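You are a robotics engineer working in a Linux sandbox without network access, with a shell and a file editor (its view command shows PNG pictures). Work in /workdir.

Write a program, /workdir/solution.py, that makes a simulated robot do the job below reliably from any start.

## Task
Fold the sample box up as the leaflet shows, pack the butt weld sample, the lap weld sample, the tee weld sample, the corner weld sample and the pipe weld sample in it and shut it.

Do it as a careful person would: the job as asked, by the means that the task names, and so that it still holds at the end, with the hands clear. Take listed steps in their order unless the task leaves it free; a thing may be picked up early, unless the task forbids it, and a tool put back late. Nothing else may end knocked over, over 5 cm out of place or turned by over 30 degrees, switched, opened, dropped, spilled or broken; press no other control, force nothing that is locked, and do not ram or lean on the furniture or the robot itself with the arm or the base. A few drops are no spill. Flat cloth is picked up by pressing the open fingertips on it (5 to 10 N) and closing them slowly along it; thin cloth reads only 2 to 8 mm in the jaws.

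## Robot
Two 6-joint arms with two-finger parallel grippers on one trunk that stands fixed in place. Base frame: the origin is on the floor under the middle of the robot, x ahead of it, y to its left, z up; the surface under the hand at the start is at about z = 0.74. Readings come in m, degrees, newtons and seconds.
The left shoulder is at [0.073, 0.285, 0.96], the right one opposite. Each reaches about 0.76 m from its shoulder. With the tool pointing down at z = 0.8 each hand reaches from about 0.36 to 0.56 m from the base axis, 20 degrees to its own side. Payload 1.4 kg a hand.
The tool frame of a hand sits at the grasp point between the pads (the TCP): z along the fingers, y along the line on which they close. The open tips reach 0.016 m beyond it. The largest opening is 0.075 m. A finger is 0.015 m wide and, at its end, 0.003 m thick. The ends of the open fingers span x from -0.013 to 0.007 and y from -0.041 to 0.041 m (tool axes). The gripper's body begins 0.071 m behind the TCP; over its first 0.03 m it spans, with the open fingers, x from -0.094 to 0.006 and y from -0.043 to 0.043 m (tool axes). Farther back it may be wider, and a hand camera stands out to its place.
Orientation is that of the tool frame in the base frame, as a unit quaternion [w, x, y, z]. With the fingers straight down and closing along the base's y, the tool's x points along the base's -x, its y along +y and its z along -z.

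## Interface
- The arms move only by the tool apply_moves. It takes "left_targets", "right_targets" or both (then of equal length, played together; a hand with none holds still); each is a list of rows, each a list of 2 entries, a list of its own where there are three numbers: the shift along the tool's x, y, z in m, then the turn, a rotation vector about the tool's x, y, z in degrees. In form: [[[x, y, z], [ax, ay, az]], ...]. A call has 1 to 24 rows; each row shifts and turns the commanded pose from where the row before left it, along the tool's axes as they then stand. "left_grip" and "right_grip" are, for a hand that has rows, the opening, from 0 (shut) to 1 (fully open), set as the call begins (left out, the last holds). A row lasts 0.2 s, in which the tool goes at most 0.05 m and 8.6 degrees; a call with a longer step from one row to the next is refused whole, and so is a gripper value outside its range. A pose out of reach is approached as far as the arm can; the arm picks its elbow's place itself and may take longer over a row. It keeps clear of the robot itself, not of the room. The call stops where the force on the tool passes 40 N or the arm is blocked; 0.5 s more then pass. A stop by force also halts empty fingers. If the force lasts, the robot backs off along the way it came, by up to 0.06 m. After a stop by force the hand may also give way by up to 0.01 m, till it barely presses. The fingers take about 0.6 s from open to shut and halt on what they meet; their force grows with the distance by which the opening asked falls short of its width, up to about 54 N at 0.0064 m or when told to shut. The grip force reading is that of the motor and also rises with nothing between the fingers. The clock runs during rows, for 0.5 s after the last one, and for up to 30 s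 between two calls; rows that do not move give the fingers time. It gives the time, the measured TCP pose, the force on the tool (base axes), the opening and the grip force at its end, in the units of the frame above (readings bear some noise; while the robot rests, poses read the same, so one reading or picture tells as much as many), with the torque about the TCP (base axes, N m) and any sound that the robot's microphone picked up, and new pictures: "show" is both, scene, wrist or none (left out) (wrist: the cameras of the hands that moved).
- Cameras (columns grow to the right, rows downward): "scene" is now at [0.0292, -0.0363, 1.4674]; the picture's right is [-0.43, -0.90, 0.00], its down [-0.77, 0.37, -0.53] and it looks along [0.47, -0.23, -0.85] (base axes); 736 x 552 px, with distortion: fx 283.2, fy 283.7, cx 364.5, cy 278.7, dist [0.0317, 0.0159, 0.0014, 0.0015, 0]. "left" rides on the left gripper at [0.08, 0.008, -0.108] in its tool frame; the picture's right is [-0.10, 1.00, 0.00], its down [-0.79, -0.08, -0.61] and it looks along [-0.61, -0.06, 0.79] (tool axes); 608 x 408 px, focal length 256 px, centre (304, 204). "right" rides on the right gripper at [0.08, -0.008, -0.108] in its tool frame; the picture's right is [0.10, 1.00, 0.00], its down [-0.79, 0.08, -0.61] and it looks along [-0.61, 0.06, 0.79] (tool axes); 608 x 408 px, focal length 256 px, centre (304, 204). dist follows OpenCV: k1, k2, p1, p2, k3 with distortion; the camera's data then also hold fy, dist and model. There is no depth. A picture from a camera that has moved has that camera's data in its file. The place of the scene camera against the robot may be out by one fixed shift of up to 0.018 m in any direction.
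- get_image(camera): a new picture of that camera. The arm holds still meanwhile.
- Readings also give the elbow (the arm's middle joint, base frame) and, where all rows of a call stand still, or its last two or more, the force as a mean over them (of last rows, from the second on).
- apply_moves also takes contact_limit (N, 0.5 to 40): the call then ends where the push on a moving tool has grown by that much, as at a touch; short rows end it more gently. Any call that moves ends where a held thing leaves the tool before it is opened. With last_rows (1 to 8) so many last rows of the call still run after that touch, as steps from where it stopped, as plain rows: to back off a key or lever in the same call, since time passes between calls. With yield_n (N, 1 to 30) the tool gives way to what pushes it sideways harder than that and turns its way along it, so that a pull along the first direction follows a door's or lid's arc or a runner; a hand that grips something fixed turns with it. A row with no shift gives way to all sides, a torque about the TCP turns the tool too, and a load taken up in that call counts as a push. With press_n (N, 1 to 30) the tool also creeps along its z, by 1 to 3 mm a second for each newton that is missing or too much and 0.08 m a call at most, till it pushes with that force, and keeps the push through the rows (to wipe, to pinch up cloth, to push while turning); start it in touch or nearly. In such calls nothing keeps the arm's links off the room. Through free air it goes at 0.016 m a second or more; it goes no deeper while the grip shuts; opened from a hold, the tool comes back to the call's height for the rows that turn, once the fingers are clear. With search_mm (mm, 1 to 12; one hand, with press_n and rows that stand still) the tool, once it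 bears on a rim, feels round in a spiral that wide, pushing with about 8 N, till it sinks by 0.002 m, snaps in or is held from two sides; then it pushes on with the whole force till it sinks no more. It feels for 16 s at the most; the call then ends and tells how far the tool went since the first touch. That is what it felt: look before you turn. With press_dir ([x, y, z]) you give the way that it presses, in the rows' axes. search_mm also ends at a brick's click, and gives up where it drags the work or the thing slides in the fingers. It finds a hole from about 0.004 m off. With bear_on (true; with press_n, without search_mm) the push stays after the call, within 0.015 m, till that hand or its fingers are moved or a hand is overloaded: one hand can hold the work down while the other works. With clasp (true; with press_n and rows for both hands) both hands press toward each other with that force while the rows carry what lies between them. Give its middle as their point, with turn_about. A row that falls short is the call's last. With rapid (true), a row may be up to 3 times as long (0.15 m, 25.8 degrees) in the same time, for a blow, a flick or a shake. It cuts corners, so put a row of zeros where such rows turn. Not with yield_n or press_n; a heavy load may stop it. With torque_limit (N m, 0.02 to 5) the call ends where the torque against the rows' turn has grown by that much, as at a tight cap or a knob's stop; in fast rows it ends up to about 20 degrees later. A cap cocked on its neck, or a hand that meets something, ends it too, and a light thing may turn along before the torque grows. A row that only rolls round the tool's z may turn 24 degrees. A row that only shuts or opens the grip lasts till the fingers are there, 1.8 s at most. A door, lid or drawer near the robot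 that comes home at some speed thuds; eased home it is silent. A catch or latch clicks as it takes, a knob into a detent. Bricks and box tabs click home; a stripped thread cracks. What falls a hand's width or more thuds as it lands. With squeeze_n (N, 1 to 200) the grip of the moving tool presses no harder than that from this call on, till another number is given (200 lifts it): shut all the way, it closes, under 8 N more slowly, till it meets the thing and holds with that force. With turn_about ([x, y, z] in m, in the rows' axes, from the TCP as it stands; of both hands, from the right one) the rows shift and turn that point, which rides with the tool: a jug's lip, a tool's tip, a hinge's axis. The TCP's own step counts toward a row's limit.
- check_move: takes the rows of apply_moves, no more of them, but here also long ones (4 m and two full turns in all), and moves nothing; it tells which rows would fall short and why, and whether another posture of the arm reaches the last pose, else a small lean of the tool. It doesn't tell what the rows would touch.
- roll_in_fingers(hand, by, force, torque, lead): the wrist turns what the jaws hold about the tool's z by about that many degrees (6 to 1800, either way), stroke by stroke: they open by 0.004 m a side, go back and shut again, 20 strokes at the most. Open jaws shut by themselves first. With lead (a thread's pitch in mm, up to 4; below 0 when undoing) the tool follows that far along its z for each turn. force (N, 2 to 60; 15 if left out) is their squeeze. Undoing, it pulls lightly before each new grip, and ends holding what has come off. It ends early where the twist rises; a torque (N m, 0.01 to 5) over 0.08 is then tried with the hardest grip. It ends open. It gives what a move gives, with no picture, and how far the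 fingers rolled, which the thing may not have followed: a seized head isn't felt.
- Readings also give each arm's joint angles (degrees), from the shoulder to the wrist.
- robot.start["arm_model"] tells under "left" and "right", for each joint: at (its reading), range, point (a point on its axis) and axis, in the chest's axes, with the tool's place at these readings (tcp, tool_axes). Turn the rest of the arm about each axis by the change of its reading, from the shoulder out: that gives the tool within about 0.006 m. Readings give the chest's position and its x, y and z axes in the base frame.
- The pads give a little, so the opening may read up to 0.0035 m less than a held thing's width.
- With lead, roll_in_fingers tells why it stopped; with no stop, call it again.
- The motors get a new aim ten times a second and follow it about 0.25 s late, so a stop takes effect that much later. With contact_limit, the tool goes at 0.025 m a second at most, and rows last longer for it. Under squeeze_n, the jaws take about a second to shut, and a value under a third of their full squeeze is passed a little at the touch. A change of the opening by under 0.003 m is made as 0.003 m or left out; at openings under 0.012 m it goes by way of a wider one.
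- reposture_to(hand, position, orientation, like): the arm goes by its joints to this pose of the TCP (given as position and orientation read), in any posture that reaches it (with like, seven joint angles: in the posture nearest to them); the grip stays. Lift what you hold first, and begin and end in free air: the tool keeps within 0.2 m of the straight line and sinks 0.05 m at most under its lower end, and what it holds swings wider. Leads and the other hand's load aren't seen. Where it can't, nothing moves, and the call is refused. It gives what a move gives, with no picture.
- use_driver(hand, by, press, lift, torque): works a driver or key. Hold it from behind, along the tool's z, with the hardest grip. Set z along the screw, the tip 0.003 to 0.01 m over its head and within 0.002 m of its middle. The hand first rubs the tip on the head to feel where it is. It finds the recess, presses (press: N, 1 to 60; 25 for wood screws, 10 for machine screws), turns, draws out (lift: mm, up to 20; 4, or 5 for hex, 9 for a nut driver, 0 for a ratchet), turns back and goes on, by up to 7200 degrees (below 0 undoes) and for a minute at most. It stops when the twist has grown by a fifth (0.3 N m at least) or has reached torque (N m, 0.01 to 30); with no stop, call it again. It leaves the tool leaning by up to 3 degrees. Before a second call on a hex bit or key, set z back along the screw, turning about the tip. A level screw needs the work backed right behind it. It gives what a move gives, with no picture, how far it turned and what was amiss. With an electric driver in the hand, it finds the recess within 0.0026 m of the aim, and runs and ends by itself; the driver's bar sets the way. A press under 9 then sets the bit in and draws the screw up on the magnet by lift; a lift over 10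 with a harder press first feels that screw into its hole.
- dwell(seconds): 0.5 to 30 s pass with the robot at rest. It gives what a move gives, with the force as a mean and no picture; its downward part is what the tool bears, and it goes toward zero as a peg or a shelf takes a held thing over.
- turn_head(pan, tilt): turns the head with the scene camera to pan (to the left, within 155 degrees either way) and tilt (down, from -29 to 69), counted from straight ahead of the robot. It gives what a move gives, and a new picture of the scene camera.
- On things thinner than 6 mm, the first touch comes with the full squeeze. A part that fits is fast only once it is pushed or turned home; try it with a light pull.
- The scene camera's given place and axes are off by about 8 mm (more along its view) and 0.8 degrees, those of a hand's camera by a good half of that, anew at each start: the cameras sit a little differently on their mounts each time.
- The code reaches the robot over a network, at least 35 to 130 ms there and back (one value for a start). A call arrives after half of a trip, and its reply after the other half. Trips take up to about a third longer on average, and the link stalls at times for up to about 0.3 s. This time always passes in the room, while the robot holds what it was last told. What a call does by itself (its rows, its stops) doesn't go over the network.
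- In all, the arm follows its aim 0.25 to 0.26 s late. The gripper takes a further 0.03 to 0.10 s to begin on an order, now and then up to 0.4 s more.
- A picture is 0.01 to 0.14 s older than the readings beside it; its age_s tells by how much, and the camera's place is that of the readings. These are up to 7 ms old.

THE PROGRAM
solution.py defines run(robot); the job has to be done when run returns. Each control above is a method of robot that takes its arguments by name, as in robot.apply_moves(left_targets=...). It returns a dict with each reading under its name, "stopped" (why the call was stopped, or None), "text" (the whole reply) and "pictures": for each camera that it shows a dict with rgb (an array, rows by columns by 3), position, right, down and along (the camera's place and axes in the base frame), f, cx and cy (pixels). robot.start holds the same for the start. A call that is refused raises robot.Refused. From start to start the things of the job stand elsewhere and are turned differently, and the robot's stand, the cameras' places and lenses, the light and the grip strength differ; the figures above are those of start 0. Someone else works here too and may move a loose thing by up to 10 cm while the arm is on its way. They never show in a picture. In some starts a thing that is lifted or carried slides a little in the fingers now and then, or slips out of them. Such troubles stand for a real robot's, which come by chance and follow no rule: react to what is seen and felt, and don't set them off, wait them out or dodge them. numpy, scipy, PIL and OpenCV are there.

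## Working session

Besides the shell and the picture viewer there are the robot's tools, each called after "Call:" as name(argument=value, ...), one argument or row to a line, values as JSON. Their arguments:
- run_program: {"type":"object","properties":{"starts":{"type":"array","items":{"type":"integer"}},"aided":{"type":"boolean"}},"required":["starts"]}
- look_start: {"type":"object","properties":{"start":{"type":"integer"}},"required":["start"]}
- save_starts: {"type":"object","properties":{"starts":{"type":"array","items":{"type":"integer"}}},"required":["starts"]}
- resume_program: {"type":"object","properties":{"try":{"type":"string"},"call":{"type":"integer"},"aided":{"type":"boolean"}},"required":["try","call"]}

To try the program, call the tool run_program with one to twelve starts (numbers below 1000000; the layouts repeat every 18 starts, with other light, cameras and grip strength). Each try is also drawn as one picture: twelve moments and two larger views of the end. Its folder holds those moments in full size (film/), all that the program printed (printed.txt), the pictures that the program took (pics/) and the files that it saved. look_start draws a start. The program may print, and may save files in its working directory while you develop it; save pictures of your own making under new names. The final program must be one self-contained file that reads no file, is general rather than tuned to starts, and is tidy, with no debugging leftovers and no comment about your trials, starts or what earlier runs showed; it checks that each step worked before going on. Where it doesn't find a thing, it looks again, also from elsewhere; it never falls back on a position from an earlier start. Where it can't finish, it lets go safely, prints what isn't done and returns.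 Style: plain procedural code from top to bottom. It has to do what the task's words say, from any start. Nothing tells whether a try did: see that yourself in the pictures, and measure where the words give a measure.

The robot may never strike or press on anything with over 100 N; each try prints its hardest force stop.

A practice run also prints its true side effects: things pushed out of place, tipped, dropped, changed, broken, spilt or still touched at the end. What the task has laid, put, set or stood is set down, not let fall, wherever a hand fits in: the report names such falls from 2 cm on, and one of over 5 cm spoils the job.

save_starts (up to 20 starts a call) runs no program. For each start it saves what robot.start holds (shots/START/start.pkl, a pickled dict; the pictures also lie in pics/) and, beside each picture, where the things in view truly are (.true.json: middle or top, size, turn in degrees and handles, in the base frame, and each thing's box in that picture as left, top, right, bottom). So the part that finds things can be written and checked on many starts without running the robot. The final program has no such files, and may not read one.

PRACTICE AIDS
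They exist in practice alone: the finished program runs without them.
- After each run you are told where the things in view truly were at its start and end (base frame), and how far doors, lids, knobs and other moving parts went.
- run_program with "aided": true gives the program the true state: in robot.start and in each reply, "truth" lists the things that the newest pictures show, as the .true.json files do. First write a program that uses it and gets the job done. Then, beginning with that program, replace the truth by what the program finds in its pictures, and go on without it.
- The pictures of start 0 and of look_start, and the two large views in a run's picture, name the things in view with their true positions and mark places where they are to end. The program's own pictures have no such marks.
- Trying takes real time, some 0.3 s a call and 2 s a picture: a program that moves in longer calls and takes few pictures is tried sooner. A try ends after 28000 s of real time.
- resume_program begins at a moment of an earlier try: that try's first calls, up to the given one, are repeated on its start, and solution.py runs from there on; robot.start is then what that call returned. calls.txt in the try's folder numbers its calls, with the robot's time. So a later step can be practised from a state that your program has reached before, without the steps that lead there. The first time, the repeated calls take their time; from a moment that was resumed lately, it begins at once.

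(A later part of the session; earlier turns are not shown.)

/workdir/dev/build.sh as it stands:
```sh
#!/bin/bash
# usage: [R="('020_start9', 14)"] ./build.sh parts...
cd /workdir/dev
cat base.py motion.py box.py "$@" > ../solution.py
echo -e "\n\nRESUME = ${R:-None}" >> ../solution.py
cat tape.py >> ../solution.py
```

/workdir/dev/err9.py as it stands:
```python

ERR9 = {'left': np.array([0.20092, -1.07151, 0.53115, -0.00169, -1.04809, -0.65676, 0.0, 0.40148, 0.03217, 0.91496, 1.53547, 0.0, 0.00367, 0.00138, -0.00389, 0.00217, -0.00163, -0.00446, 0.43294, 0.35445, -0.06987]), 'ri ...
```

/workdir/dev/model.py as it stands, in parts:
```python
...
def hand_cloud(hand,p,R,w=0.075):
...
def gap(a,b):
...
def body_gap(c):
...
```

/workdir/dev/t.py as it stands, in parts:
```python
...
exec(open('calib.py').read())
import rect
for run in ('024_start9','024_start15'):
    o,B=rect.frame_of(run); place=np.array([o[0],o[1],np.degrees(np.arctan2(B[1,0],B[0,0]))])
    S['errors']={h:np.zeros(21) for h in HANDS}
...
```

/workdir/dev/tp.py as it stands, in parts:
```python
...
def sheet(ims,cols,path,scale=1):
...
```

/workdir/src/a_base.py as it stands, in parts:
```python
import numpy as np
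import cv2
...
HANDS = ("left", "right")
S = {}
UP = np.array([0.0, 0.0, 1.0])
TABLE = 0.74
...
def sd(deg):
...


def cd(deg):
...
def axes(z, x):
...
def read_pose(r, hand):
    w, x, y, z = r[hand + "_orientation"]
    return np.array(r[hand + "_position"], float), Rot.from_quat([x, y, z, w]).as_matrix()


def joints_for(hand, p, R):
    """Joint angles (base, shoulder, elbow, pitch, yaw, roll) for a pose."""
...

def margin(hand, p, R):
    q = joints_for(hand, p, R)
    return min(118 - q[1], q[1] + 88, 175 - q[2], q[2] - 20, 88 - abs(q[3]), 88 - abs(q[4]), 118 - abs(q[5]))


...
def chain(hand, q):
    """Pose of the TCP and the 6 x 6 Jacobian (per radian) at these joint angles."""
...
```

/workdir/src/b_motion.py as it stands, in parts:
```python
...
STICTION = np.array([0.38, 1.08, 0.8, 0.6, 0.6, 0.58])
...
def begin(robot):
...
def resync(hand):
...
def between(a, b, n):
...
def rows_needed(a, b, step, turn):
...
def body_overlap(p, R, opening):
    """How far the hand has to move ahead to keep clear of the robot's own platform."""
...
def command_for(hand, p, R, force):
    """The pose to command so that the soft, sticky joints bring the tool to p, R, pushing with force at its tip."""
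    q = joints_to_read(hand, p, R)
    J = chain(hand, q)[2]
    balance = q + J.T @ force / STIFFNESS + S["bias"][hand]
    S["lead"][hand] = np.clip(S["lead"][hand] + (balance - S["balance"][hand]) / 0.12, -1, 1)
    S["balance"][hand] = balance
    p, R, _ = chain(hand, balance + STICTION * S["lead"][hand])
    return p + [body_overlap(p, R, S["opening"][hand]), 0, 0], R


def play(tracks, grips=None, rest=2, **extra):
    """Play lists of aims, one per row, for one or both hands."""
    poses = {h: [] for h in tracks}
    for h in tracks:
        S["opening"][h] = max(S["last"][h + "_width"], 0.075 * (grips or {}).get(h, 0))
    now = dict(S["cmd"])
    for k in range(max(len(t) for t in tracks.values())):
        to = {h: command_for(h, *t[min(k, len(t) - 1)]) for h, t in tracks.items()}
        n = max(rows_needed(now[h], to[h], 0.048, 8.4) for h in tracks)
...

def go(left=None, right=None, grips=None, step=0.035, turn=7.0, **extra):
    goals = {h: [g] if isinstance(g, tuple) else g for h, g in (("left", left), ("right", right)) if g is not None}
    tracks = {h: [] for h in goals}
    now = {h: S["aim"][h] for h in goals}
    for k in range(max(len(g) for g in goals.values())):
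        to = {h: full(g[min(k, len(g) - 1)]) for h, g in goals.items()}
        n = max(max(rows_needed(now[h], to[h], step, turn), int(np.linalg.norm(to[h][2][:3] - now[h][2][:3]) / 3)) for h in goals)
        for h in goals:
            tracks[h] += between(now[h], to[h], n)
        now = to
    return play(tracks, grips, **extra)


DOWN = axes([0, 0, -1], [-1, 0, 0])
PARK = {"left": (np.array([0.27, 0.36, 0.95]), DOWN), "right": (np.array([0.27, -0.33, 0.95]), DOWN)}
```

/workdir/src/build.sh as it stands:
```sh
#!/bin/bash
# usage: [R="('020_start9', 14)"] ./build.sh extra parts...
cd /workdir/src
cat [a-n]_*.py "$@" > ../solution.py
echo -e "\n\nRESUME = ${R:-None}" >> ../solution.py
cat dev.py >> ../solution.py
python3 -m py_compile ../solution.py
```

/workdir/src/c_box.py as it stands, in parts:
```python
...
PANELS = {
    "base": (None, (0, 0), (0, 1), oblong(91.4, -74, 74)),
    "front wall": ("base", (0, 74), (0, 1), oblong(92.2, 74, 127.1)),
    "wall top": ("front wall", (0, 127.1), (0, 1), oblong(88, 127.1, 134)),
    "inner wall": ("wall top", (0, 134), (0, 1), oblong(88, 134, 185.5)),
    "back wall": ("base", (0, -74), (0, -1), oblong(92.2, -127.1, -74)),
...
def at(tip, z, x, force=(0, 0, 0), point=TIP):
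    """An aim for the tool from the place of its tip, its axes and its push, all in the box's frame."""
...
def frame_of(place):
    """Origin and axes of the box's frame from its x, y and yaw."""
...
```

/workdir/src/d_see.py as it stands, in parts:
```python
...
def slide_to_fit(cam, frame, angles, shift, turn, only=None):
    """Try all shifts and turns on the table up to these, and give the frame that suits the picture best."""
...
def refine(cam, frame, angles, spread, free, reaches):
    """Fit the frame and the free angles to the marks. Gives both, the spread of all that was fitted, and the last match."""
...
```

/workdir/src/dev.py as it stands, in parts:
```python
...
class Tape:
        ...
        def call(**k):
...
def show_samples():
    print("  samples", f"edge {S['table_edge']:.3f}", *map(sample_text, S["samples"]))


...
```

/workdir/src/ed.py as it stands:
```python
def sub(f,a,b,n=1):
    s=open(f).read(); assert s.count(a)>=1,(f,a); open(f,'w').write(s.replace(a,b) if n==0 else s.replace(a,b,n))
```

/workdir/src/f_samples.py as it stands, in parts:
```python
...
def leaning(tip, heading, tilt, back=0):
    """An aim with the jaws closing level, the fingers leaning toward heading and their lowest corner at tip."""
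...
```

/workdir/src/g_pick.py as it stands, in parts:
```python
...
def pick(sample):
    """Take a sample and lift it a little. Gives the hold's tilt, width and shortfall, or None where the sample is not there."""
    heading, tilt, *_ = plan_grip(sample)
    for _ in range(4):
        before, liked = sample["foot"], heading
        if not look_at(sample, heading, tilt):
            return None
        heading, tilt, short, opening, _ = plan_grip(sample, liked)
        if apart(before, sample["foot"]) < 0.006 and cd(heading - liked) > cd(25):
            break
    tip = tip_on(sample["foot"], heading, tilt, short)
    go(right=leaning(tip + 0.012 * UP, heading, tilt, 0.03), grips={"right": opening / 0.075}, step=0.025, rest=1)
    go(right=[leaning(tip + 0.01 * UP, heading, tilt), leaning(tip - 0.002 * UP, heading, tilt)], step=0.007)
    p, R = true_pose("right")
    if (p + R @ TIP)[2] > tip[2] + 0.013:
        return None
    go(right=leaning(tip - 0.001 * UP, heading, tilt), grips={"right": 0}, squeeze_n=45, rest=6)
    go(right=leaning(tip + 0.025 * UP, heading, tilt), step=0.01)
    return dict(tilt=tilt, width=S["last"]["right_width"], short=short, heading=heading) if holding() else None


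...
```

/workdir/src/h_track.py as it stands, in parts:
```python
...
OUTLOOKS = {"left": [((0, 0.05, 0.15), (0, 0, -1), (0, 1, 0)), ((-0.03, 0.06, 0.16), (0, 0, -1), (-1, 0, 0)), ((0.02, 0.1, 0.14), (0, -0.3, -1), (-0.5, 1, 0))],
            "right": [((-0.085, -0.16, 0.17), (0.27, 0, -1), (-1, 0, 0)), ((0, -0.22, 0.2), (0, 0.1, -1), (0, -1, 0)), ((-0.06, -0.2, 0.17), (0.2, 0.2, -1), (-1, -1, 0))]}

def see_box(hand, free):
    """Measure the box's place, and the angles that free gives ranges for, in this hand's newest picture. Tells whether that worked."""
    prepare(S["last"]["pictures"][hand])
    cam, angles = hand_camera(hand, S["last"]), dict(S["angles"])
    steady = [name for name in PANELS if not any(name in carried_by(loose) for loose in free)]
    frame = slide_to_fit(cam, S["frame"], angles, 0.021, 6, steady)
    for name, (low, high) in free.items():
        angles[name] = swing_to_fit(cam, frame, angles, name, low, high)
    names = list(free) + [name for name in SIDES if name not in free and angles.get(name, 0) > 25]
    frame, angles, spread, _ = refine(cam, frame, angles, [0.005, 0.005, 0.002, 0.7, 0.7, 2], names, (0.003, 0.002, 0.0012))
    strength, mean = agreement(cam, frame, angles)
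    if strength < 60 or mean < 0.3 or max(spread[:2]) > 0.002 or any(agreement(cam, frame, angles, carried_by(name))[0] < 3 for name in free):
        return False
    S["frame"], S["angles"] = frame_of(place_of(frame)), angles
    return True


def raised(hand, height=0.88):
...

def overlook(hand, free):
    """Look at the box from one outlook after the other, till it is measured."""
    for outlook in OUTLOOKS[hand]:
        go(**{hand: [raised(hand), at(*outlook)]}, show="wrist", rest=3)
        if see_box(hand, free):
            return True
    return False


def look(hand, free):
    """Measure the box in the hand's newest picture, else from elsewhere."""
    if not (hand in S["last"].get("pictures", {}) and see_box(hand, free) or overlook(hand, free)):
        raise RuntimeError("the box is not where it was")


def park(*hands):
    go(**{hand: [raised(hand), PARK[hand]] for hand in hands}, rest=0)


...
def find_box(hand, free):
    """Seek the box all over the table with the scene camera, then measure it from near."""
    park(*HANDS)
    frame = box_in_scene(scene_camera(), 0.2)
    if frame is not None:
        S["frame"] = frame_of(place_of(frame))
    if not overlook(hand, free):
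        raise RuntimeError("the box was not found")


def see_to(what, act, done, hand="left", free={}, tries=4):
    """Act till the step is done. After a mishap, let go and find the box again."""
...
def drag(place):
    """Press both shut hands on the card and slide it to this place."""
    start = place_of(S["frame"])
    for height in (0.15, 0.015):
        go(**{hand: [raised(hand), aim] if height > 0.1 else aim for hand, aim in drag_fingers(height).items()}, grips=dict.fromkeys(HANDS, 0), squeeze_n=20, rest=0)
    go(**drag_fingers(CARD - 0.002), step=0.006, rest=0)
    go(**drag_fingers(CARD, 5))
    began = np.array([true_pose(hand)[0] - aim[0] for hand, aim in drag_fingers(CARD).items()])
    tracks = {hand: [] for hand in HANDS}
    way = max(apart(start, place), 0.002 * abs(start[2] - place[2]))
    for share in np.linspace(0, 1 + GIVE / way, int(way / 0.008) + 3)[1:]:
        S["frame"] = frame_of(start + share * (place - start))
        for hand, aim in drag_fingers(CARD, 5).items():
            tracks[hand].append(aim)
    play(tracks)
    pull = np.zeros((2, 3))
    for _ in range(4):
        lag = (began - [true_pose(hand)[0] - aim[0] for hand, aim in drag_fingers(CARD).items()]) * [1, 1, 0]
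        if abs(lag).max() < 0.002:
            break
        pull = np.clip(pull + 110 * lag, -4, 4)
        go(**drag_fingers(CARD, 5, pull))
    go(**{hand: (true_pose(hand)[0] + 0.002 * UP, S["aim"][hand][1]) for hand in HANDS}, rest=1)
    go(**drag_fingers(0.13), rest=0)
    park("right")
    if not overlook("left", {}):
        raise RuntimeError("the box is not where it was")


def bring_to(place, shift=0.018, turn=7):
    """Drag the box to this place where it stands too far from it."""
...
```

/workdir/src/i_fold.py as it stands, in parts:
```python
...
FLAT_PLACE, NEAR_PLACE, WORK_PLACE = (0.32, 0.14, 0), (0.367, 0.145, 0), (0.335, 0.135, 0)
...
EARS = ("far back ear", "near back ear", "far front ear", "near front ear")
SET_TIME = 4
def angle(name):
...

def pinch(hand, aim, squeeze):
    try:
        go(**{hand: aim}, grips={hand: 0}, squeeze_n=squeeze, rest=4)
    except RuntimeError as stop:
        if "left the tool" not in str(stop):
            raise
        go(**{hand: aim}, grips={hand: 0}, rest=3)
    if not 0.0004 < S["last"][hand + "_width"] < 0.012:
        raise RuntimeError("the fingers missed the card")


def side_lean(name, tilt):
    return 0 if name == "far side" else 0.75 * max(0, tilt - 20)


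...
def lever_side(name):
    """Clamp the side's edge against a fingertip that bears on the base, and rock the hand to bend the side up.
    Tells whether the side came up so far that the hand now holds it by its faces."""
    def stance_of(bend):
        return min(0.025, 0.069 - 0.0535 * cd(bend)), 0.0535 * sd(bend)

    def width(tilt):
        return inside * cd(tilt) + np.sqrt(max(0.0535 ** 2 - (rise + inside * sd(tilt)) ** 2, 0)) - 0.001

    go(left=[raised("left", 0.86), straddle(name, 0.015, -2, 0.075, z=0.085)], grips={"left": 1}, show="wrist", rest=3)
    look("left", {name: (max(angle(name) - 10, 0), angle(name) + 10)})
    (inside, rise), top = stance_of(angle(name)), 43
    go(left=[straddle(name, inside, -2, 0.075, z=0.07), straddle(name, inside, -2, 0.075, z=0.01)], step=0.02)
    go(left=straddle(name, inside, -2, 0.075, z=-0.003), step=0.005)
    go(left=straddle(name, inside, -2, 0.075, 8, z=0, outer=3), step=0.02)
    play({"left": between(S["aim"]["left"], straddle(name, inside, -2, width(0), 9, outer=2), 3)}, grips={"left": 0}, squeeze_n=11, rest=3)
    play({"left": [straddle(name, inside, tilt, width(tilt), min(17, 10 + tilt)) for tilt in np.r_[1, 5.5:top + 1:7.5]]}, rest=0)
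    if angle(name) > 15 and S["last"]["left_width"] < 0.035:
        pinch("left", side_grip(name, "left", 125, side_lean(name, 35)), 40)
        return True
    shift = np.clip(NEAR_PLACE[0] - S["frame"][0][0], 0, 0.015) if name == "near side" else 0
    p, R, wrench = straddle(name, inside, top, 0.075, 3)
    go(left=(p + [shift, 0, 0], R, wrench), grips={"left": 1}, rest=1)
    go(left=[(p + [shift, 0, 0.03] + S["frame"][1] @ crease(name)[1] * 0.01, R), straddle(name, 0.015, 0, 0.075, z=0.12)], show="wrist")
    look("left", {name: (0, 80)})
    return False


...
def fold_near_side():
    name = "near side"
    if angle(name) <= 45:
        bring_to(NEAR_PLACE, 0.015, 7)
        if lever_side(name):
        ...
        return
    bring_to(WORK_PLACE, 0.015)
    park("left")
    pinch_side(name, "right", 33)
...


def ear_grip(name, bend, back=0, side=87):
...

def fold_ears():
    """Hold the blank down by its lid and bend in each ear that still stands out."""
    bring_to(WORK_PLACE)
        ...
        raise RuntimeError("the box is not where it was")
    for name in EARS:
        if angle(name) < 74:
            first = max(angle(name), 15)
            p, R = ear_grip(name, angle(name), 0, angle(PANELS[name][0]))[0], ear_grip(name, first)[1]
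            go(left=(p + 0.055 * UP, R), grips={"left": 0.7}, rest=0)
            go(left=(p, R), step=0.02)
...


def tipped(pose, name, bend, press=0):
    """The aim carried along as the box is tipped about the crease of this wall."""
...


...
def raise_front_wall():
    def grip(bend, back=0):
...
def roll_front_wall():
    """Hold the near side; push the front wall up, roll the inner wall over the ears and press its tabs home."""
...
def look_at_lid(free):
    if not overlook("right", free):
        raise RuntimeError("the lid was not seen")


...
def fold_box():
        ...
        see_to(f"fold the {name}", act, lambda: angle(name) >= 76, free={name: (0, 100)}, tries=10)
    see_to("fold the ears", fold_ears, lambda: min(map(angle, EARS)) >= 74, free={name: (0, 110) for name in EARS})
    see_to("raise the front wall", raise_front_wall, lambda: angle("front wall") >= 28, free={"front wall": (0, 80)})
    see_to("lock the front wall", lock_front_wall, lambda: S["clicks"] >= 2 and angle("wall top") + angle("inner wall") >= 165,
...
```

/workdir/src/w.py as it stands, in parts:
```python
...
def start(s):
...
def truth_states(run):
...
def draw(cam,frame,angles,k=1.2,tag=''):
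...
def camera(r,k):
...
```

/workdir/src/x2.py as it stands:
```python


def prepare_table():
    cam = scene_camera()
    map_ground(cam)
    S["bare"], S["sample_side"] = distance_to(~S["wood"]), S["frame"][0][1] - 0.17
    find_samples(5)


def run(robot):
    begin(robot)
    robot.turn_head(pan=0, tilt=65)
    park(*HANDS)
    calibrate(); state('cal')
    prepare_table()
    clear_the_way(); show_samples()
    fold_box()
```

```bash
cd /workdir/src; python3 - <<'EOF'
from ed import sub
s=open('b_motion.py').read()
a=s.index('def play('); b=s.index('def go(')
s=s[:a]+'''def send(poses, grips, extra):
    """Command these poses, one per row, in one call."""
    args = dict(extra, **{hand + "_grip": float(grip) for hand, grip in grips.items()})
    for hand, track in poses.items():
        args[hand + "_targets"] = [[(R0.T @ (p - p0)).tolist(), np.degrees(Rot.from_matrix(R0.T @ R).as_rotvec()).tolist()]
                                   for (p0, R0, *_), (p, R, _) in zip([S["cmd"][hand]] + track, track)]
    S["last"] = r = S["robot"].apply_moves(**args)
    S["clicks"] += r.get("heard", "").count("click")
    for hand, track in poses.items():
        S["cmd"][hand] = read_pose(r, hand) if r["stopped"] or "out of reach" in r["text"] else track[-1][:2]
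    return r


def in_rows(poses):
    """The poses, with more in between where a step is too long for a row."""
    rows, now = {hand: [] for hand in poses}, dict(S["cmd"])
    for step in zip(*poses.values()):
        to = dict(zip(poses, step))
        n = max(rows_needed(now[hand], to[hand], 0.048, 8.4) for hand in poses)
        for hand in poses:
            rows[hand] += between(now[hand], to[hand], n)
        now.update(to)
    return rows


def is_passing(reply, hands):
    """Whether a call was stopped by a mere jolt: a touch that left no force, or a change of the grip."""
    load = max(np.linalg.norm(reply[hand + "_wrist_force"]) for hand in hands)
    return "left the tool" in reply["stopped"] or "passed its limit" in reply["stopped"] and load < 10


def play(tracks, grips={}, rest=2, show="none", **extra):
    """Play lists of aims, one per row, for one or both hands."""
    poses, jolts = {}, 0
    for hand, track in tracks.items():
        S["opening"][hand] = max(S["last"][hand + "_width"], 0.075 * grips.get(hand, 0))
        poses[hand] = [command_for(hand, *aim) for aim in track]
        poses[hand] += poses[hand][-1:] * rest
        S["aim"][hand] = track[-1]
    while poses[hand]:
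        poses, done = in_rows(poses), 24
        r = send({h: track[:24] for h, track in poses.items()}, grips, dict(extra, show=show if len(poses[hand]) <= 24 else "none"))
        if r["stopped"] and jolts < 2 and is_passing(r, tracks):
            jolts, done = jolts + 1, min(int((re.findall(r"row (\\d+)", r["stopped"]) or [24])[0]), len(poses[hand])) - 1
        elif r["stopped"] or "out of reach" in r["text"]:
            for h in tracks:
                resync(h)
            raise RuntimeError(r["stopped"] or "a pose was out of reach")
        poses = {h: track[done:] for h, track in poses.items()}
    return r


'''+s[b:]
s=s.replace('def go(left=None, right=None, grips=None,','def go(left=None, right=None, grips={},')
s=s.replace('''    p, R, _ = chain(hand, balance + STICTION * S["lead"][hand])
''','''    p, R, _ = chain(hand, np.clip(balance + STICTION * S["lead"][hand], *RANGE))
''')
s=s.replace('''DOWN = axes(''','''def shut(hand, aim, squeeze):
    """Close the fingers while going to an aim, and wait till they bear. Gives the opening."""
    go(**{hand: aim}, grips={hand: 0}, squeeze_n=squeeze, rest=4)
    for _ in range(3):
        if S["last"][hand + "_finger_force"] < min(0.6 * squeeze, 25):
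            go(**{hand: aim}, grips={hand: 0}, rest=1)
    return S["last"][hand + "_width"]


DOWN = axes(''')
open('b_motion.py','w').write(s)
sub('a_base.py','import numpy as np','import re\n\nimport numpy as np')
sub('a_base.py','''def margin(hand, p, R):
    q = joints_for(hand, p, R)
    return min(118 - q[1], q[1] + 88, 175 - q[2], q[2] - 20, 88 - abs(q[3]), 88 - abs(q[4]), 118 - abs(q[5]))
''','''RANGE = np.array([[-140, -87.5, 20, -87.5, -87.5, -117.5], [140, 117.5, 174.5, 87.5, 87.5, 117.5]])


def margin(hand, p, R):
    """How far the nearest joint stays from its end."""
    q = joints_for(hand, p, R)
    return min((q - RANGE[0]).min(), (RANGE[1] - q).min())
''')
s=open('i_fold.py').read()
a=s.index('def pinch('); b=s.index('def side_lean')
s=s[:a]+'''def pinch(hand, aim, squeeze):
    if not 0.0004 < shut(hand, aim, squeeze) < 0.012:
        raise RuntimeError("the fingers missed the card")


'''+s[b:]
a=s.index('def fold_ears('); b=s.index('def tipped')
s=s[:a]+'''def on_blank(height, press=0):
    return at([0, -0.25, 0.005 + height], [0, sd(30), -cd(30)], [0, -1, 0], -press * UP)


def fold_ear(name):
    """Bend an ear in, while the right hand holds the blank down by its lid."""
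    if S["aim"]["right"][0][2] > TABLE + 0.04:
        bring_to(WORK_PLACE)
        go(right=[raised("right"), on_blank(0.12), on_blank(0.012)], grips={"right": 1}, rest=1)
        go(right=on_blank(-0.002), step=0.004, rest=1)
        go(right=on_blank(0, 14))
        overlook("left", {})
    first = max(angle(name), 15)
    p, R = ear_grip(name, angle(name), 0, angle(PANELS[name][0]))[0], ear_grip(name, first)[1]
    go(left=(p + 0.055 * UP, R), grips={"left": 0.7}, rest=0)
    go(left=(p, R), step=0.02)
    pinch("left", ear_grip(name, first), 30)
    go(left=[ear_grip(name, a) for a in np.linspace(first, 145, 12)[1:]], turn=8.3)
    S["robot"].dwell(seconds=SET_TIME)
    go(left=[ear_grip(name, a) for a in np.linspace(145, 88, 5)[1:]], turn=8.3, rest=1)
    go(left=ear_grip(name, 88), grips={"left": 0.3}, rest=3)
    go(left=ear_grip(name, 88, 0.06), show="wrist")
    S["angles"][name] = 84
    look("left", {name: (-10, 100)})


'''+s[b:]
s=s.replace('''    see_to("fold the ears", fold_ears, lambda: min(map(angle, EARS)) >= 74, free={name: (0, 110) for name in EARS})
''','''    for name in EARS:
        see_to(f"fold the {name}", lambda: fold_ear(name), lambda: angle(name) >= 74, free={name: (-10, 100)})
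    go(right=raised("right", 0.8), rest=0)
    park("right")
''')
s=s.replace('''    look("left", {name: (max(angle(name) - 10, 0), angle(name) + 10)})
    (inside, rise), top = stance_of(angle(name)), 43
''','''    look("left", {name: (0, 70)})
    (inside, rise), top, first = stance_of(angle(name)), 43, 17 if name == "far side" else 9
''')
s=s.replace('0.075, 8, z=0, outer=3)','0.075, first, z=0, outer=2.5)').replace('width(0), 9, outer=2)','width(0), first, outer=1.5)').replace('min(17, 10 + tilt)','min(17, first + tilt)')
s=s.replace('z=-0.003), step=0.005)','z=-0.003), step=0.004)')
s=s.replace('''    bring_to(WORK_PLACE, 0.015)
''','''    bring_to((0.337, 0.125, 0))
''')
s=s.replace('''    if not overlook("right", free):
        raise RuntimeError("the lid was not seen")
''','''    overlook("right", free)
''')
open('i_fold.py','w').write(s)

s=open('h_track.py').read()
a=s.index('def overlook('); b=s.index('def park(')
s=s[:a]+'''def overlook(hand, free):
    """Look at the box from one outlook after the other, till it is measured."""
    for outlook in [CLOSE_LOOKS[name] for name in free if name in CLOSE_LOOKS and hand == "left"] + OUTLOOKS[hand]:
        go(**{hand: [raised(hand), at(*outlook)]}, show="wrist", rest=3)
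        if see_box(hand, free):
            return
    raise RuntimeError("the box is not where it was")


def look(hand, free):
    """Measure the box in the hand's newest picture, else from elsewhere."""
    if not (hand in S["last"].get("pictures", {}) and see_box(hand, free)):
        overlook(hand, free)


'''+s[b:]
s=s.replace('''    if not overlook(hand, free):
        raise RuntimeError("the box was not found")
''','''    overlook(hand, free)
''').replace('''    if not overlook("left", {}):
        raise RuntimeError("the box is not where it was")
''','''    overlook("left", {})
''')
s=s.replace('''

def see_box(''','''CLOSE_LOOKS = {"far side": ((0.1, 0, 0.12), -UP, (0, 1, 0)), "near side": ((-0.1, 0, 0.12), -UP, (0, 1, 0)), "front wall": ((0, 0.09, 0.12), -UP, (-1, 0, 0)),
               "far back ear": ((0.06, -0.08, 0.11), -UP, (-1, 0, 0)), "near back ear": ((-0.06, -0.08, 0.11), -UP, (1, 0, 0)),
               "far front ear": ((0.06, 0.08, 0.11), -UP, (-1, 0, 0)), "near front ear": ((-0.06, 0.08, 0.11), -UP, (1, 0, 0))}


def see_box(''',1)
s=s.replace('step=0.006, rest=0)','step=0.004, rest=0)')
open('h_track.py','w').write(s)
sub('g_pick.py','''leaning(tip - 0.002 * UP, heading, tilt)], step=0.007)''','''leaning(tip - 0.002 * UP, heading, tilt)], step=0.005)''')
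sub('g_pick.py','''    go(right=leaning(tip - 0.001 * UP, heading, tilt), grips={"right": 0}, squeeze_n=45, rest=6)''','''    shut("right", leaning(tip - 0.001 * UP, heading, tilt), 45)''')
EOF
cat > /tmp/a.py <<'EOF'
exec(open('/workdir/src/w.py').read())
S['frame']=frame_of(WORK_PLACE)
for n in EARS:
    p,R,_=ear_grip(n,88,0.06); print(n,p-S['frame'][0],R[:,0],margin('left',p,R))
for n,o in CLOSE_LOOKS.items(): p,R,_=at(*o); print(n,margin('left',p,R), body_overlap(p,R,0.075))
EOF
python3 /tmp/a.py
```

```text
far back ear [ 0.0536 -0.0721  0.109 ] [-0.998  -0.0349  0.0523] 22.504525098081928
near back ear [-0.0536 -0.0721  0.109 ] [-0.998   0.0349 -0.0523] 39.88925105918941
far front ear [0.0536 0.0721 0.109 ] [-0.998   0.0349  0.0523] 30.53535102158863
near front ear [-0.0536  0.0721  0.109 ] [-0.998  -0.0349 -0.0523] 45.27690337834013
far side 23.11233920096798 0
near side 36.26248034998593 0
front wall 33.847399539495875 0
far back ear 21.317984956301984 0
near back ear -7.413468315346236 0
far front ear 30.541964945744418 0
near front ear -36.06913073103786 0
```

```bash
cd /workdir/src; python3 - <<'EOF'
from ed import sub
s=open('h_track.py').read()
a=s.index('CLOSE_LOOKS = '); b=s.index('def see_box(')
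s=s[:a]+'''CLOSE_LOOKS = {"front wall": ((0, 0.09, 0.12), -UP, (-1, 0, 0))}
for name, m in (("far", 1), ("near", -1)):
    CLOSE_LOOKS[name + " side"] = (0.1 * m, 0, 0.12), -UP, (0, 1, 0)
    for end, n in (("front", 1), ("back", -1)):
        CLOSE_LOOKS[f"{name} {end} ear"] = (0.056 * m, 0.075 * n, 0.1), -UP, (-1, 0, 0)


'''+s[b:]
open('h_track.py','w').write(s)
EOF
./build.sh x2.py
```

```text
(no output)
```

Call:
run_program(
  starts=[9,16],
  aided=true,
)

```text
start 9: the program ran to its end; ended at 621 s after 247 calls; force stops 0; side effects: lab box right side is still touched; picture: runs/054_start9/film.png
truly, at the start (base frame, m): sample box middle [0.332, 0.153, 0.741], turned 178.0 degrees; butt weld sample middle [0.486, -0.196, 0.754], turned 4.0 degrees; sample box inside top [0.331, 0.151, 0.743], turned 178.0 degrees; lap weld sample middle [0.457, -0.309, 0.758], turned 74.0 degrees; tee weld sample middle [0.312, -0.214, 0.752], turned -38.0 degrees; corner weld sample middle [0.583, -0.265, 0.762], turned -3.0 degrees; pipe weld sample middle [0.293, -0.288, 0.752], turned 67.0 degrees; sample box lid flap middle [0.319, -0.134, 0.741], turned to 0.0 degrees (shut 90.0, open 0.0); sample box right back ear middle [0.209, 0.058, 0.741], turned to 0.0 degrees (shut 90.0, open 0.0); sample box back wall middle [0.327, 0.052, 0.741], turned to -0.0 degrees (shut 90.0, open 0.0); sample box right lid wing middle [0.216, -0.042, 0.741], turned to 0.0 degrees (shut 90.0, open 0.0); sample box right side middle [0.214, 0.158, 0.741], turned to -0.0 degrees (shut 90.0, open 0.0); sample box lid middle [0.323, -0.043, 0.741], turned to 0.0 degrees (shut 90.0, open 0.0); sample box left back ear middle [0.445, 0.048, 0.741],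 turned to 0.0 degrees (shut 90.0, open 0.0); sample box left lid wing middle [0.43, -0.051, 0.741], turned to 0.0 degrees (shut 90.0, open 0.0); sample box right front ear middle [0.218, 0.258, 0.741], turned to -0.0 degrees (shut 90.0, open 0.0)
truly, at the end (base frame, m): sample box middle [0.354, 0.139, 0.742], turned -176.0 degrees; butt weld sample middle [0.486, -0.196, 0.754], turned 4.0 degrees; sample box inside top [0.354, 0.137, 0.743], turned -176.0 degrees; lap weld sample middle [0.457, -0.309, 0.758], turned 74.0 degrees; tee weld sample middle [0.376, -0.244, 0.752], turned 14.0 degrees; corner weld sample middle [0.583, -0.265, 0.762], turned -3.0 degrees; pipe weld sample middle [0.293, -0.288, 0.752], turned 67.0 degrees; sample box right side middle [0.262, 0.133, 0.768], turned to 89.7 degrees (shut 90.0, open 0.0); sample box right back ear middle [0.297, 0.061, 0.768], turned to 84.4 degrees (shut 90.0, open 0.0); sample box inner wall middle [0.349, 0.206, 0.77], turned to 99.2 degrees (shut 90.0, open 0.0); sample box front wall middle [0.349, 0.213, 0.768], turned to 89.6 degrees (shut 90.0, open 0.0); sample box wall top middle [0.349, 0.21, 0.795], turned to 79.9 degrees (shut 90.0, open 0.0); sample box right lid wing middle [0.277, -0.054, 0.8], turned to 83.5 degrees (shut 90.0, open 0.0); sample box back wall middle [0.361, 0.04, 0.75], turned to 18.7 degrees (shut 90.0, open 0.0); sample box lid flap middle [0.371, -0.121, 0.822], turned to 59.9 degrees (shut 90.0, open 0.0); sample box lid middle [0.367, -0.051, 0.78], turned to -0.9 degrees (shut 90.0, open 0.0)
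truly, parts that move: sample box lid flap turns from 90 (shut) to 0 (open) degrees: 0 at the start, -18.2 to 105.2 on the way, 59.9 at the end; sample box right back ear turns from 90 (shut) to 0 (open) degrees: 0 at the start, -10.3 to 145.7 on the way, 84.4 at the end; sample box back wall turns from 90 (shut) to 0 (open) degrees: -0 at the start, -1.5 to 63.2 on the way, 18.7 at the end; sample box right lid wing turns from 90 (shut) to 0 (open) degrees: 0 at the start, 0 to 143.7 on the way, 83.5 at the end; sample box right side turns from 90 (shut) to 0 (open) degrees: -0 at the start, -0 to 141 on the way, 89.7 at the end; sample box lid turns from 90 (shut) to 0 (open) degrees: 0 at the start, -4.3 to 0.7 on the way, -0.9 at the end; sample box left back ear turns from 90 (shut) to 0 (open) degrees: 0 at the start, -21.3 to 142.8 on the way, 82.3 at the end; sample box left lid wing turns from 90 (shut) to 0 (open) degrees: 0 at the start, 0 to 150.1 on the way, 87 at the end
-0.1) err=(5,2,-0.1) Fside=85 Ffe=0/-8 Fbe=0/-8 Nside=6/1
[l ok 279/0.79] #96 t=245 box=(367,142,0.1) err=(4,3,0.1) Fside=85 Ffe=0/-8 Fbe=0/-8 Nside=20/14
[l ok 248/0.79] #97 t=248 box=(367,142,0.1) err=(4,3,0.1) Fside=85 Ffe=0/-8 Fbe=0/-8 Nside=19/14
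[l ok 251/0.72] #104 t=261 box=(370,142,-0.4) err=(4,3,0.6) Fside=85 Ffe=0/-8 Fbe=0/-8 Nside=34
[l ok 227/0.73] #105 t=264 box=(370,141,-0.7) err=(4,2,0.3) Fside=84 Ffe=0/-8 Fbe=0/-8 Nside=33
[l ok 217/0.59] #114 t=282 box=(336,121,-0.4) err=(4,3,-0.4) Fside=83 Ffe=0/-7 Fbe=0/-8 Nside=69
[r ok 145/0.56] #116 t=290 box=(336,121,-0.4) err=(4,3,-0.2) Fside=82 Ffe=0/-7 Fbe=0/-7 Nside=69
[r ok 108/0.47] #124 t=309 box=(334,131,0.0) err=(6,-1,-0.2) Fside=83 Ffe=0/-7 Fbe=0/-7 Nside=83
[l ok 157/0.47] #128 t=320 box=(333,133,0.0) err=(5,1,-0.2) Fside=83 Ffe=0/-7 Fbe=0/-7 Nside=80
[l ok 178/0.63] #137 t=346 box=(334,135,0.7) err=(6,3,0.5) Fside=84 Ffe=0/-7 Fbe=82 Nside=80
[l ok 259/0.59] #146 t=369 box=(334,134,0.2) err=(6,2,-0.0) Fside=85 Ffe=0/-7 Fbe=82 Nside=81 Nbe=82
[l ok 177/0.66] #155 t=392 box=(332,134,0.9) err=(4,2,0.6) Fside=85 Ffe=91/84 Fbe=82 Nside=85 Nbe=82
[l ok 254/0.61] #163 t=415 box=(332,133,0.6) err=(4,1,0.4) Fside=86 Ffe=91/84 Fbe=82 Nside=86/83 Nfe=88/84 Nbe=82
[l ok 179/0.54] #173 t=444 box=(325,129,-0.5) err=(5,-0,-0.5) frontW=39 Fside=88/85 Ffe=91/84 Fbe=82 Nside=86/83 Nfe=88/84 Nbe=82
[l ok 199/0.55] #198 t=491 box=(327,126,-2.0) err=(4,0,0.0) frontW=88 top=78/70 innerW=100/108 Fside=89 Ffe=89 Fbe=82 Nside=88/90 Nfe=89 Nbe=82
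heard 202 click, click
[l ok 183/0.53] #205 t=506 box=(326,121,-2.1) err=(5,2,0.9) frontW=88 top=76/80 innerW=101 Fside=89 Ffe=89 Fbe=82 Nside=89 Nfe=89 Nbe=82
[r ok 239/0.61] #216 t=535 box=(358,141,-8.0) err=(6,0,0.0) frontW=88 top=76/80 innerW=101 backW=24 Fside=88 Ffe=89 Fbe=82 Nside=90 Nfe=89 Nbe=82
[r ok 227/0.59] #225 t=562 box=(358,143,-7.3) err=(5,1,0.7) frontW=88 top=76/80 innerW=101 backW=25 Fside=89 Fwing=80/87 Ffe=89 Fbe=82 Nside=89 Nfe=89 Nbe=82
[r ok 219/0.56] #228 t=567 box=(359,139,3.5) err=(6,-0,-0.5) frontW=88 top=76/80 innerW=101 backW=24 Fside=86/89 Fwing=80/87 Ffe=89 Fbe=82 Nside=89 Nfe=89 Nbe=82
[r ok 201/0.53] #238 t=597 box=(359,140,3.5) err=(5,1,-0.5) frontW=88 top=76/80 innerW=101 backW=25 flap=0/-7 Fside=85/89 Fwing=80/87 Ffe=89 Fbe=82 Nside=88 Nwing=85 Nfe=89 Nbe=82
[r ok 220/0.55] #247 t=621 box=(359,139,4.1) err=(5,0,0.1) frontW=88 top=76/80 innerW=101 backW=18 flap=57/60 Fside=84/89 Fwing=80/87 Ffe=89 Fbe=82 Nside=89 Nwing=85 Nfe=89 Nbe=82

start 16: the program ran to its end; ended at 696 s after 298 calls; force stops 0; side effects: none; picture: runs/054_start16/film.png
truly, at the start (base frame, m): sample box middle [0.29, 0.104, 0.742], turned -178.0 degrees; butt weld sample middle [0.501, -0.141, 0.748], turned 129.0 degrees; sample box inside top [0.29, 0.102, 0.743], turned -178.0 degrees; lap weld sample middle [0.273, -0.221, 0.75], turned 156.0 degrees; tee weld sample middle [0.563, -0.362, 0.762], turned -113.0 degrees; corner weld sample middle [0.386, -0.313, 0.758], turned -40.0 degrees; pipe weld sample middle [0.348, -0.184, 0.755], turned 122.0 degrees; sample box back wall middle [0.293, 0.003, 0.742], turned to -0.0 degrees (shut 90.0, open 0.0); sample box right back ear middle [0.175, 0.001, 0.742], turned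 to 0.0 degrees (shut 90.0, open 0.0); sample box right side middle [0.172, 0.101, 0.742], turned to 0.0 degrees (shut 90.0, open 0.0); sample box lid flap middle [0.299, -0.183, 0.741], turned to -0.1 degrees (shut 90.0, open 0.0); sample box lid middle [0.296, -0.092, 0.741], turned to 0.0 degrees (shut 90.0, open 0.0); sample box left back ear middle [0.411, 0.007, 0.742], turned to 0.0 degrees (shut 90.0, open 0.0); sample box left side middle [0.408, 0.107, 0.742], turned to -0.0 degrees (shut 90.0, open 0.0); sample box right lid wing middle [0.189, -0.099, 0.742], turned to 0.0 degrees (shut 90.0, open 0.0); sample box front wall middle [0.287, 0.205, 0.742], turned to 0.0 degrees (shut 90.0, open 0.0)
truly, at the end (base frame, m): sample box middle [0.337, 0.214, 0.742], turned 178.0 degrees; butt weld sample middle [0.537, -0.175, 0.748], turned 101.0 degrees; sample box inside top [0.337, 0.212, 0.743], turned 178.0 degrees; lap weld sample middle [0.281, -0.279, 0.748], turned 134.0 degrees; tee weld sample middle [0.563, -0.362, 0.762], turned -113.0 degrees; corner weld sample middle [0.386, -0.313, 0.758], turned -40.0 degrees; pipe weld sample middle [0.464, -0.248, 0.762], turned 113.0 degrees; sample box left front ear middle [0.404, 0.287, 0.77], turned to 80.8 degrees (shut 90.0, open 0.0); sample box right front ear middle [0.272, 0.291, 0.773], turned to 82.9 degrees (shut 90.0, open 0.0); sample box front wall middle [0.341, 0.313, 0.751], turned to 21.8 degrees (shut 90.0, open 0.0); sample box wall top middle [0.342, 0.341, 0.763], turned to 0.1 degrees (shut 90.0, open 0.0); sample box inner wall middle [0.343, 0.368, 0.774], turned to 0.1 degrees (shut 90.0, open 0.0); sample box left side middle [0.43, 0.21, 0.768], turned to 85.6 degrees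 (shut 90.0, open 0.0); sample box right side middle [0.24, 0.218, 0.768], turned to 79.1 degrees (shut 90.0, open 0.0); sample box right back ear middle [0.266, 0.143, 0.773], turned to 82.8 degrees (shut 90.0, open 0.0); sample box left back ear middle [0.398, 0.135, 0.77], turned to 78.3 degrees (shut 90.0, open 0.0)
truly, parts that move: sample box back wall turns from 90 (shut) to 0 (open) degrees: -0 at the start, -1.7 to 4.9 on the way, 0 at the end; sample box right back ear turns from 90 (shut) to 0 (open) degrees: 0 at the start, -10.7 to 145.8 on the way, 82.8 at the end; sample box right side turns from 90 (shut) to 0 (open) degrees: 0 at the start, 0 to 141.3 on the way, 79.1 at the end; sample box lid flap turns from 90 (shut) to 0 (open) degrees: -0.1 at the start, -0.1 to 0.5 on the way, 0.5 at the end; sample box lid turns from 90 (shut) to 0 (open) degrees: 0 at the start, -0.1 to 1.2 on the way, -0 at the end; sample box left back ear turns from 90 (shut) to 0 (open) degrees: 0 at the start, -21.6 to 136.5 on the way, 78.3 at the end; sample box left side turns from 90 (shut) to 0 (open) degrees: -0 at the start, -0 to 145.7 on the way, 85.6 at the end; sample box right lid wing turns from 90 (shut) to 0 (open) degrees: 0 at the start, 0 to 0.4 on the way, 0.4 at the end
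.5) err=(-4,-1,0.2) Fside=87 Ffe=82 Fbe=78 Nside=83 Nfe=88/84 Nbe=81/84
[l ok 165/0.48] #216 t=522 box=(323,141,-1.4) err=(-5,-1,-0.4) frontW=10/38 Fside=88 Ffe=82 Fbe=78 Nside=85 Nfe=88/84 Nbe=81/84
[l ok 180/0.52] #224 t=543 box=(316,144,-2.2) err=(-5,-1,-0.2) frontW=-1/41 Fside=88 Ffe=82 Fbe=78 Nside=84 Nfe=88/84 Nbe=81/84
[l ok 207/0.60] #237 t=568 box=(336,138,-0.4) err=(-7,1,-0.4) frontW=-1/39 Fside=85 Ffe=82 Fbe=78 Nside=81 Nfe=88/83 Nbe=81/83
  dragged to [0.335 0.135 0.   ]
[l ok 198/0.57] #245 t=590 box=(330,135,-1.3) err=(-5,-1,-0.3) frontW=41 Fside=83/86 Ffe=82 Fbe=78 Nside=79 Nfe=88/83 Nbe=81/83
!! 247 None ["right hand out of reach, approached as far as the arm can: row 1 (row 1: the arm would meet the robot's body; short by 0.014 m and 0.0 degrees)"]
lock the front wall: a pose was out of reach
[l ok 195/0.56] #258 t=612 box=(330,135,-0.7) err=(-5,-1,0.3) frontW=39 top=89/0 innerW=94/0 Fside=86 Ffe=82 Fbe=78 Nside=81 Nfe=88/83 Nbe=81
[l ok 201/0.60] #266 t=629 box=(330,151,-1.3) err=(-5,-1,0.7) frontW=87/21 top=90/0 innerW=94/0 Fside=87 Ffe=82 Fbe=78 Nside=82/79 Nfe=88/83 Nbe=81
[l ok 196/0.59] #274 t=646 box=(331,167,-1.1) err=(-5,-1,-0.1) frontW=86/21 top=89/0 innerW=94/0 Fside=87 Ffe=82 Fbe=78 Nside=82/79 Nfe=88/83 Nbe=81
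[l ok 199/0.61] #282 t=662 box=(331,184,-0.6) err=(-6,-1,0.4) frontW=86/21 top=90/0 innerW=94/0 Fside=87 Ffe=82 Fbe=78 Nside=82/79 Nfe=88/83 Nbe=81
[l ok 197/0.59] #290 t=679 box=(331,198,-1.4) err=(-6,-1,0.6) frontW=86/22 top=90/0 innerW=93/0 Fside=87 Ffe=82 Fbe=78 Nside=82/79 Nfe=88/83 Nbe=81
[l ok 183/0.57] #298 t=696 box=(331,214,-1.9) err=(-6,0,0.1) frontW=87/22 top=92/0 innerW=92/0 Fside=86 Ffe=82 Fbe=78 Nside=82/79 Nfe=88/83 Nbe=81
Traceback (most recent call last):
  File "solution.py", line 1684, in run
    job(tape)
    ~~~^^^^^^
  File "solution.py", line 1551, in run
    fold_box()
    ~~~~~~~~^^
  File "solution.py", line 1474, in fold_box
    see_to("lock the front wall", lock_front_wall, lambda: S["clicks"] >= 2 and angle("wall top") + angle("inner wall") >= 165,
    ~~~~~~^^^^^^^^^^^^^^^^^^^^^^^^^^^^^^^^^^^^^^^^^^^^^^^^^^^^^^^^^^^^^^^^^^^^^^^^^^^^^^^^^^^^^^^^^^^^^^^^^^^^^^^^^^^^^^^^^^^^^
  File "solution.py", line 1064, in see_to
    raise RuntimeError(f"could not {what}")
RuntimeError: could not lock the front wall
```

```bash
cd /workdir/src; cat > v1.py <<'EOF'
exec(open('/workdir/src/w.py').read())
ims=[]
for arg in sys.argv[1:]:
    if 'start' in arg:
        run=arg; ts=truth_states(run); S.update(pickle.load(open(f'/workdir/runs/{run}/cal.pkl','rb'))); continue
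    r,fr,ang=ts[int(arg[:-1])]; k={'l':'left','r':'right','s':'scene'}[arg[-1]]
    cam=camera(r,k); 
    f=slide_to_fit(cam,fr,ang,0.012,2); f=refine(cam,f,ang,[0.005,0.005,0.002,0.7,0.7,2],[],(0.003,0.002,0.0012))[0]
    ims.append(draw(cam,f,ang,1.0,arg))
sheet(ims,2 if len(ims)<=4 else 3,'/workdir/v/a.png',1 if len(ims)<=4 else 0.9)
EOF
python3 v1.py 054_start16 216l 224l 258l 266l 054_start9 198l 205l
```

```text
(no output)
```

View /workdir/v/a.png

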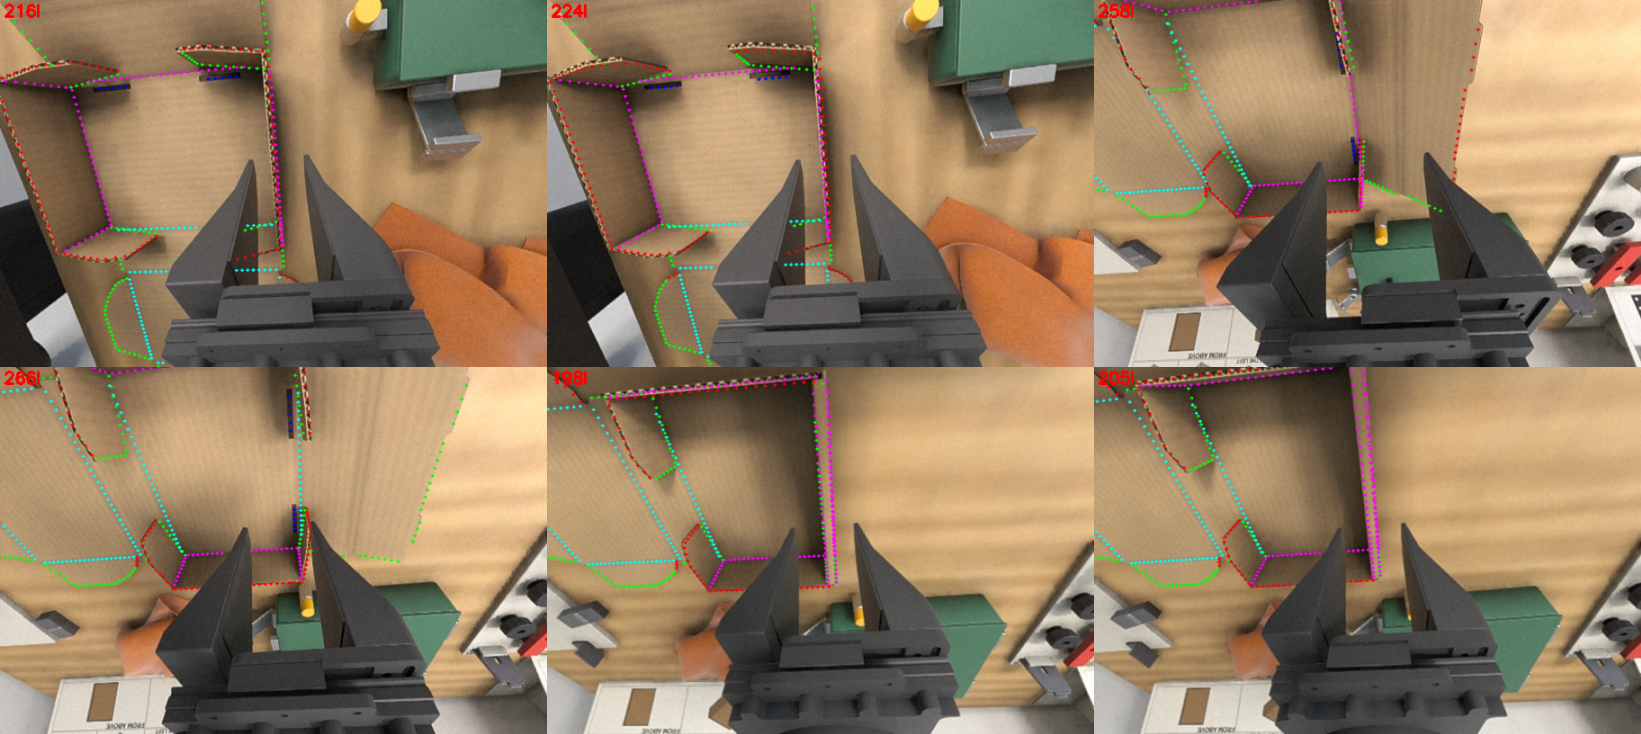

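```bash
cd /workdir/src; cat > dry.py <<'EOF'
exec(open('/workdir/src/w.py').read())
import model
class Fake:
    Refused=ValueError
    def __init__(self,run='054_start16'):
        self.start=dict(start(9)); self.log=[]; self.w={h:0.075 for h in HANDS}
    def apply_moves(self,**k):
        r=dict(self.start,stopped=None,text='',pictures={})
        tr={}
        for h in HANDS:
            if h+'_grip' in k: self.w[h]=max(0.075*k[h+'_grip'],0.0025)
            p,R=S['cmd'][h]; tr[h]=[]
            for d,a in k.get(h+'_targets',[]):
                p,R=p+R@d,R@Rot.from_rotvec(np.radians(a)).as_matrix(); tr[h].append((p,R))
            tr[h]=tr[h] or [(p,R)]
            r[h+'_position']=list(p); r[h+'_orientation']=list(np.roll(Rot.from_matrix(R).as_quat(),1)); r[h+'_width']=self.w[h]; r[h+'_finger_force']=50
        for i in range(0,max(map(len,tr.values())),1):
            P={h:tr[h][min(i,len(tr[h])-1)] for h in HANDS}
            c={h:model.hand_cloud(h,*P[h],self.w[h]) for h in HANDS}
            self.log.append([model.gap(c['left'],c['right'])[0] if i%2==0 else 1]+[model.body_gap(c[h]) for h in HANDS]+[margin(h,*P[h]) for h in HANDS]+[self.shift]); self.shift=0
        self.start=r
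        return r
    def dwell(self,**k): return self.start
    shift=0
bo=body_overlap
def body_overlap(*a):
    v=bo(*a); S['robot'].shift=max(S['robot'].shift,v); return v
def see_box(hand,*a): return True
def bring_to(*a): pass
def fresh(place,angles,errors=None):
    r=Fake(); begin(r); S['frame']=frame_of(place); S['angles']=dict(angles); S['table_edge']=-0.6
    if errors: S['errors']=errors
    park(*HANDS); r.log=[]; return r
def report(r,tag):
    L=np.array(r.log); print(f"{tag}: arms {1000*L[:,0].min():.0f} body {1000*L[:,1].min():.0f},{1000*L[:,2].min():.0f} joints {L[:,3].min():.0f},{L[:,4].min():.0f} shift {1000*L[:,5].max():.0f}"); r.log=[]
SIDED={'far side':84,'near side':80}
EARED={**SIDED,**{n:83 for n in EARS}}
EOF
cat > /tmp/a.py <<'EOF'
exec(open('/workdir/src/dry.py').read())
E=pickle.load(open('/workdir/runs/054_start16/cal.pkl','rb'))['errors']
for x in (0.32,0.33,0.34,0.35,0.36):
  for y in (0.12,0.14):
    r=fresh((x,y,0),{**EARED,'front wall':39},E); roll_front_wall(); report(r,f'roll {x} {y}')
for x in (0.32,0.335,0.35):
  for y in (0.12,0.135,0.15):
    r=fresh((x,y,0),EARED,E); raise_front_wall(); report(r,f'tip {x} {y}')
EOF
python3 /tmp/a.py
```

```text
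roll 0.32 0.12: arms 29 body 65,13 joints 19,17 shift 23
roll 0.32 0.14: arms 29 body 65,13 joints 16,17 shift 23
roll 0.33 0.12: arms 29 body 75,19 joints 19,17 shift 13
roll 0.33 0.14: arms 30 body 75,18 joints 15,17 shift 13
roll 0.34 0.12: arms 28 body 85,29 joints 18,17 shift 2
roll 0.34 0.14: arms 30 body 85,28 joints 15,17 shift 3
roll 0.35 0.12: arms 28 body 95,39 joints 17,17 shift 0
roll 0.35 0.14: arms 29 body 95,38 joints 14,17 shift 0
roll 0.36 0.12: arms 27 body 105,49 joints 17,17 shift 0
roll 0.36 0.14: arms 29 body 105,48 joints 13,17 shift 0
tip 0.32 0.12: arms 229 body 135,140 joints 1,18 shift 0
tip 0.32 0.135: arms 244 body 135,140 joints 4,18 shift 0
tip 0.32 0.15: arms 259 body 135,140 joints 7,18 shift 0
tip 0.335 0.12: arms 235 body 136,140 joints -0,18 shift 0
tip 0.335 0.135: arms 250 body 136,140 joints 2,18 shift 0
tip 0.335 0.15: arms 266 body 136,140 joints 4,18 shift 0
tip 0.35 0.12: arms 243 body 136,140 joints -0,18 shift 0
tip 0.35 0.135: arms 258 body 136,140 joints 0,18 shift 0
tip 0.35 0.15: arms 273 body 136,140 joints 1,18 shift 0
```

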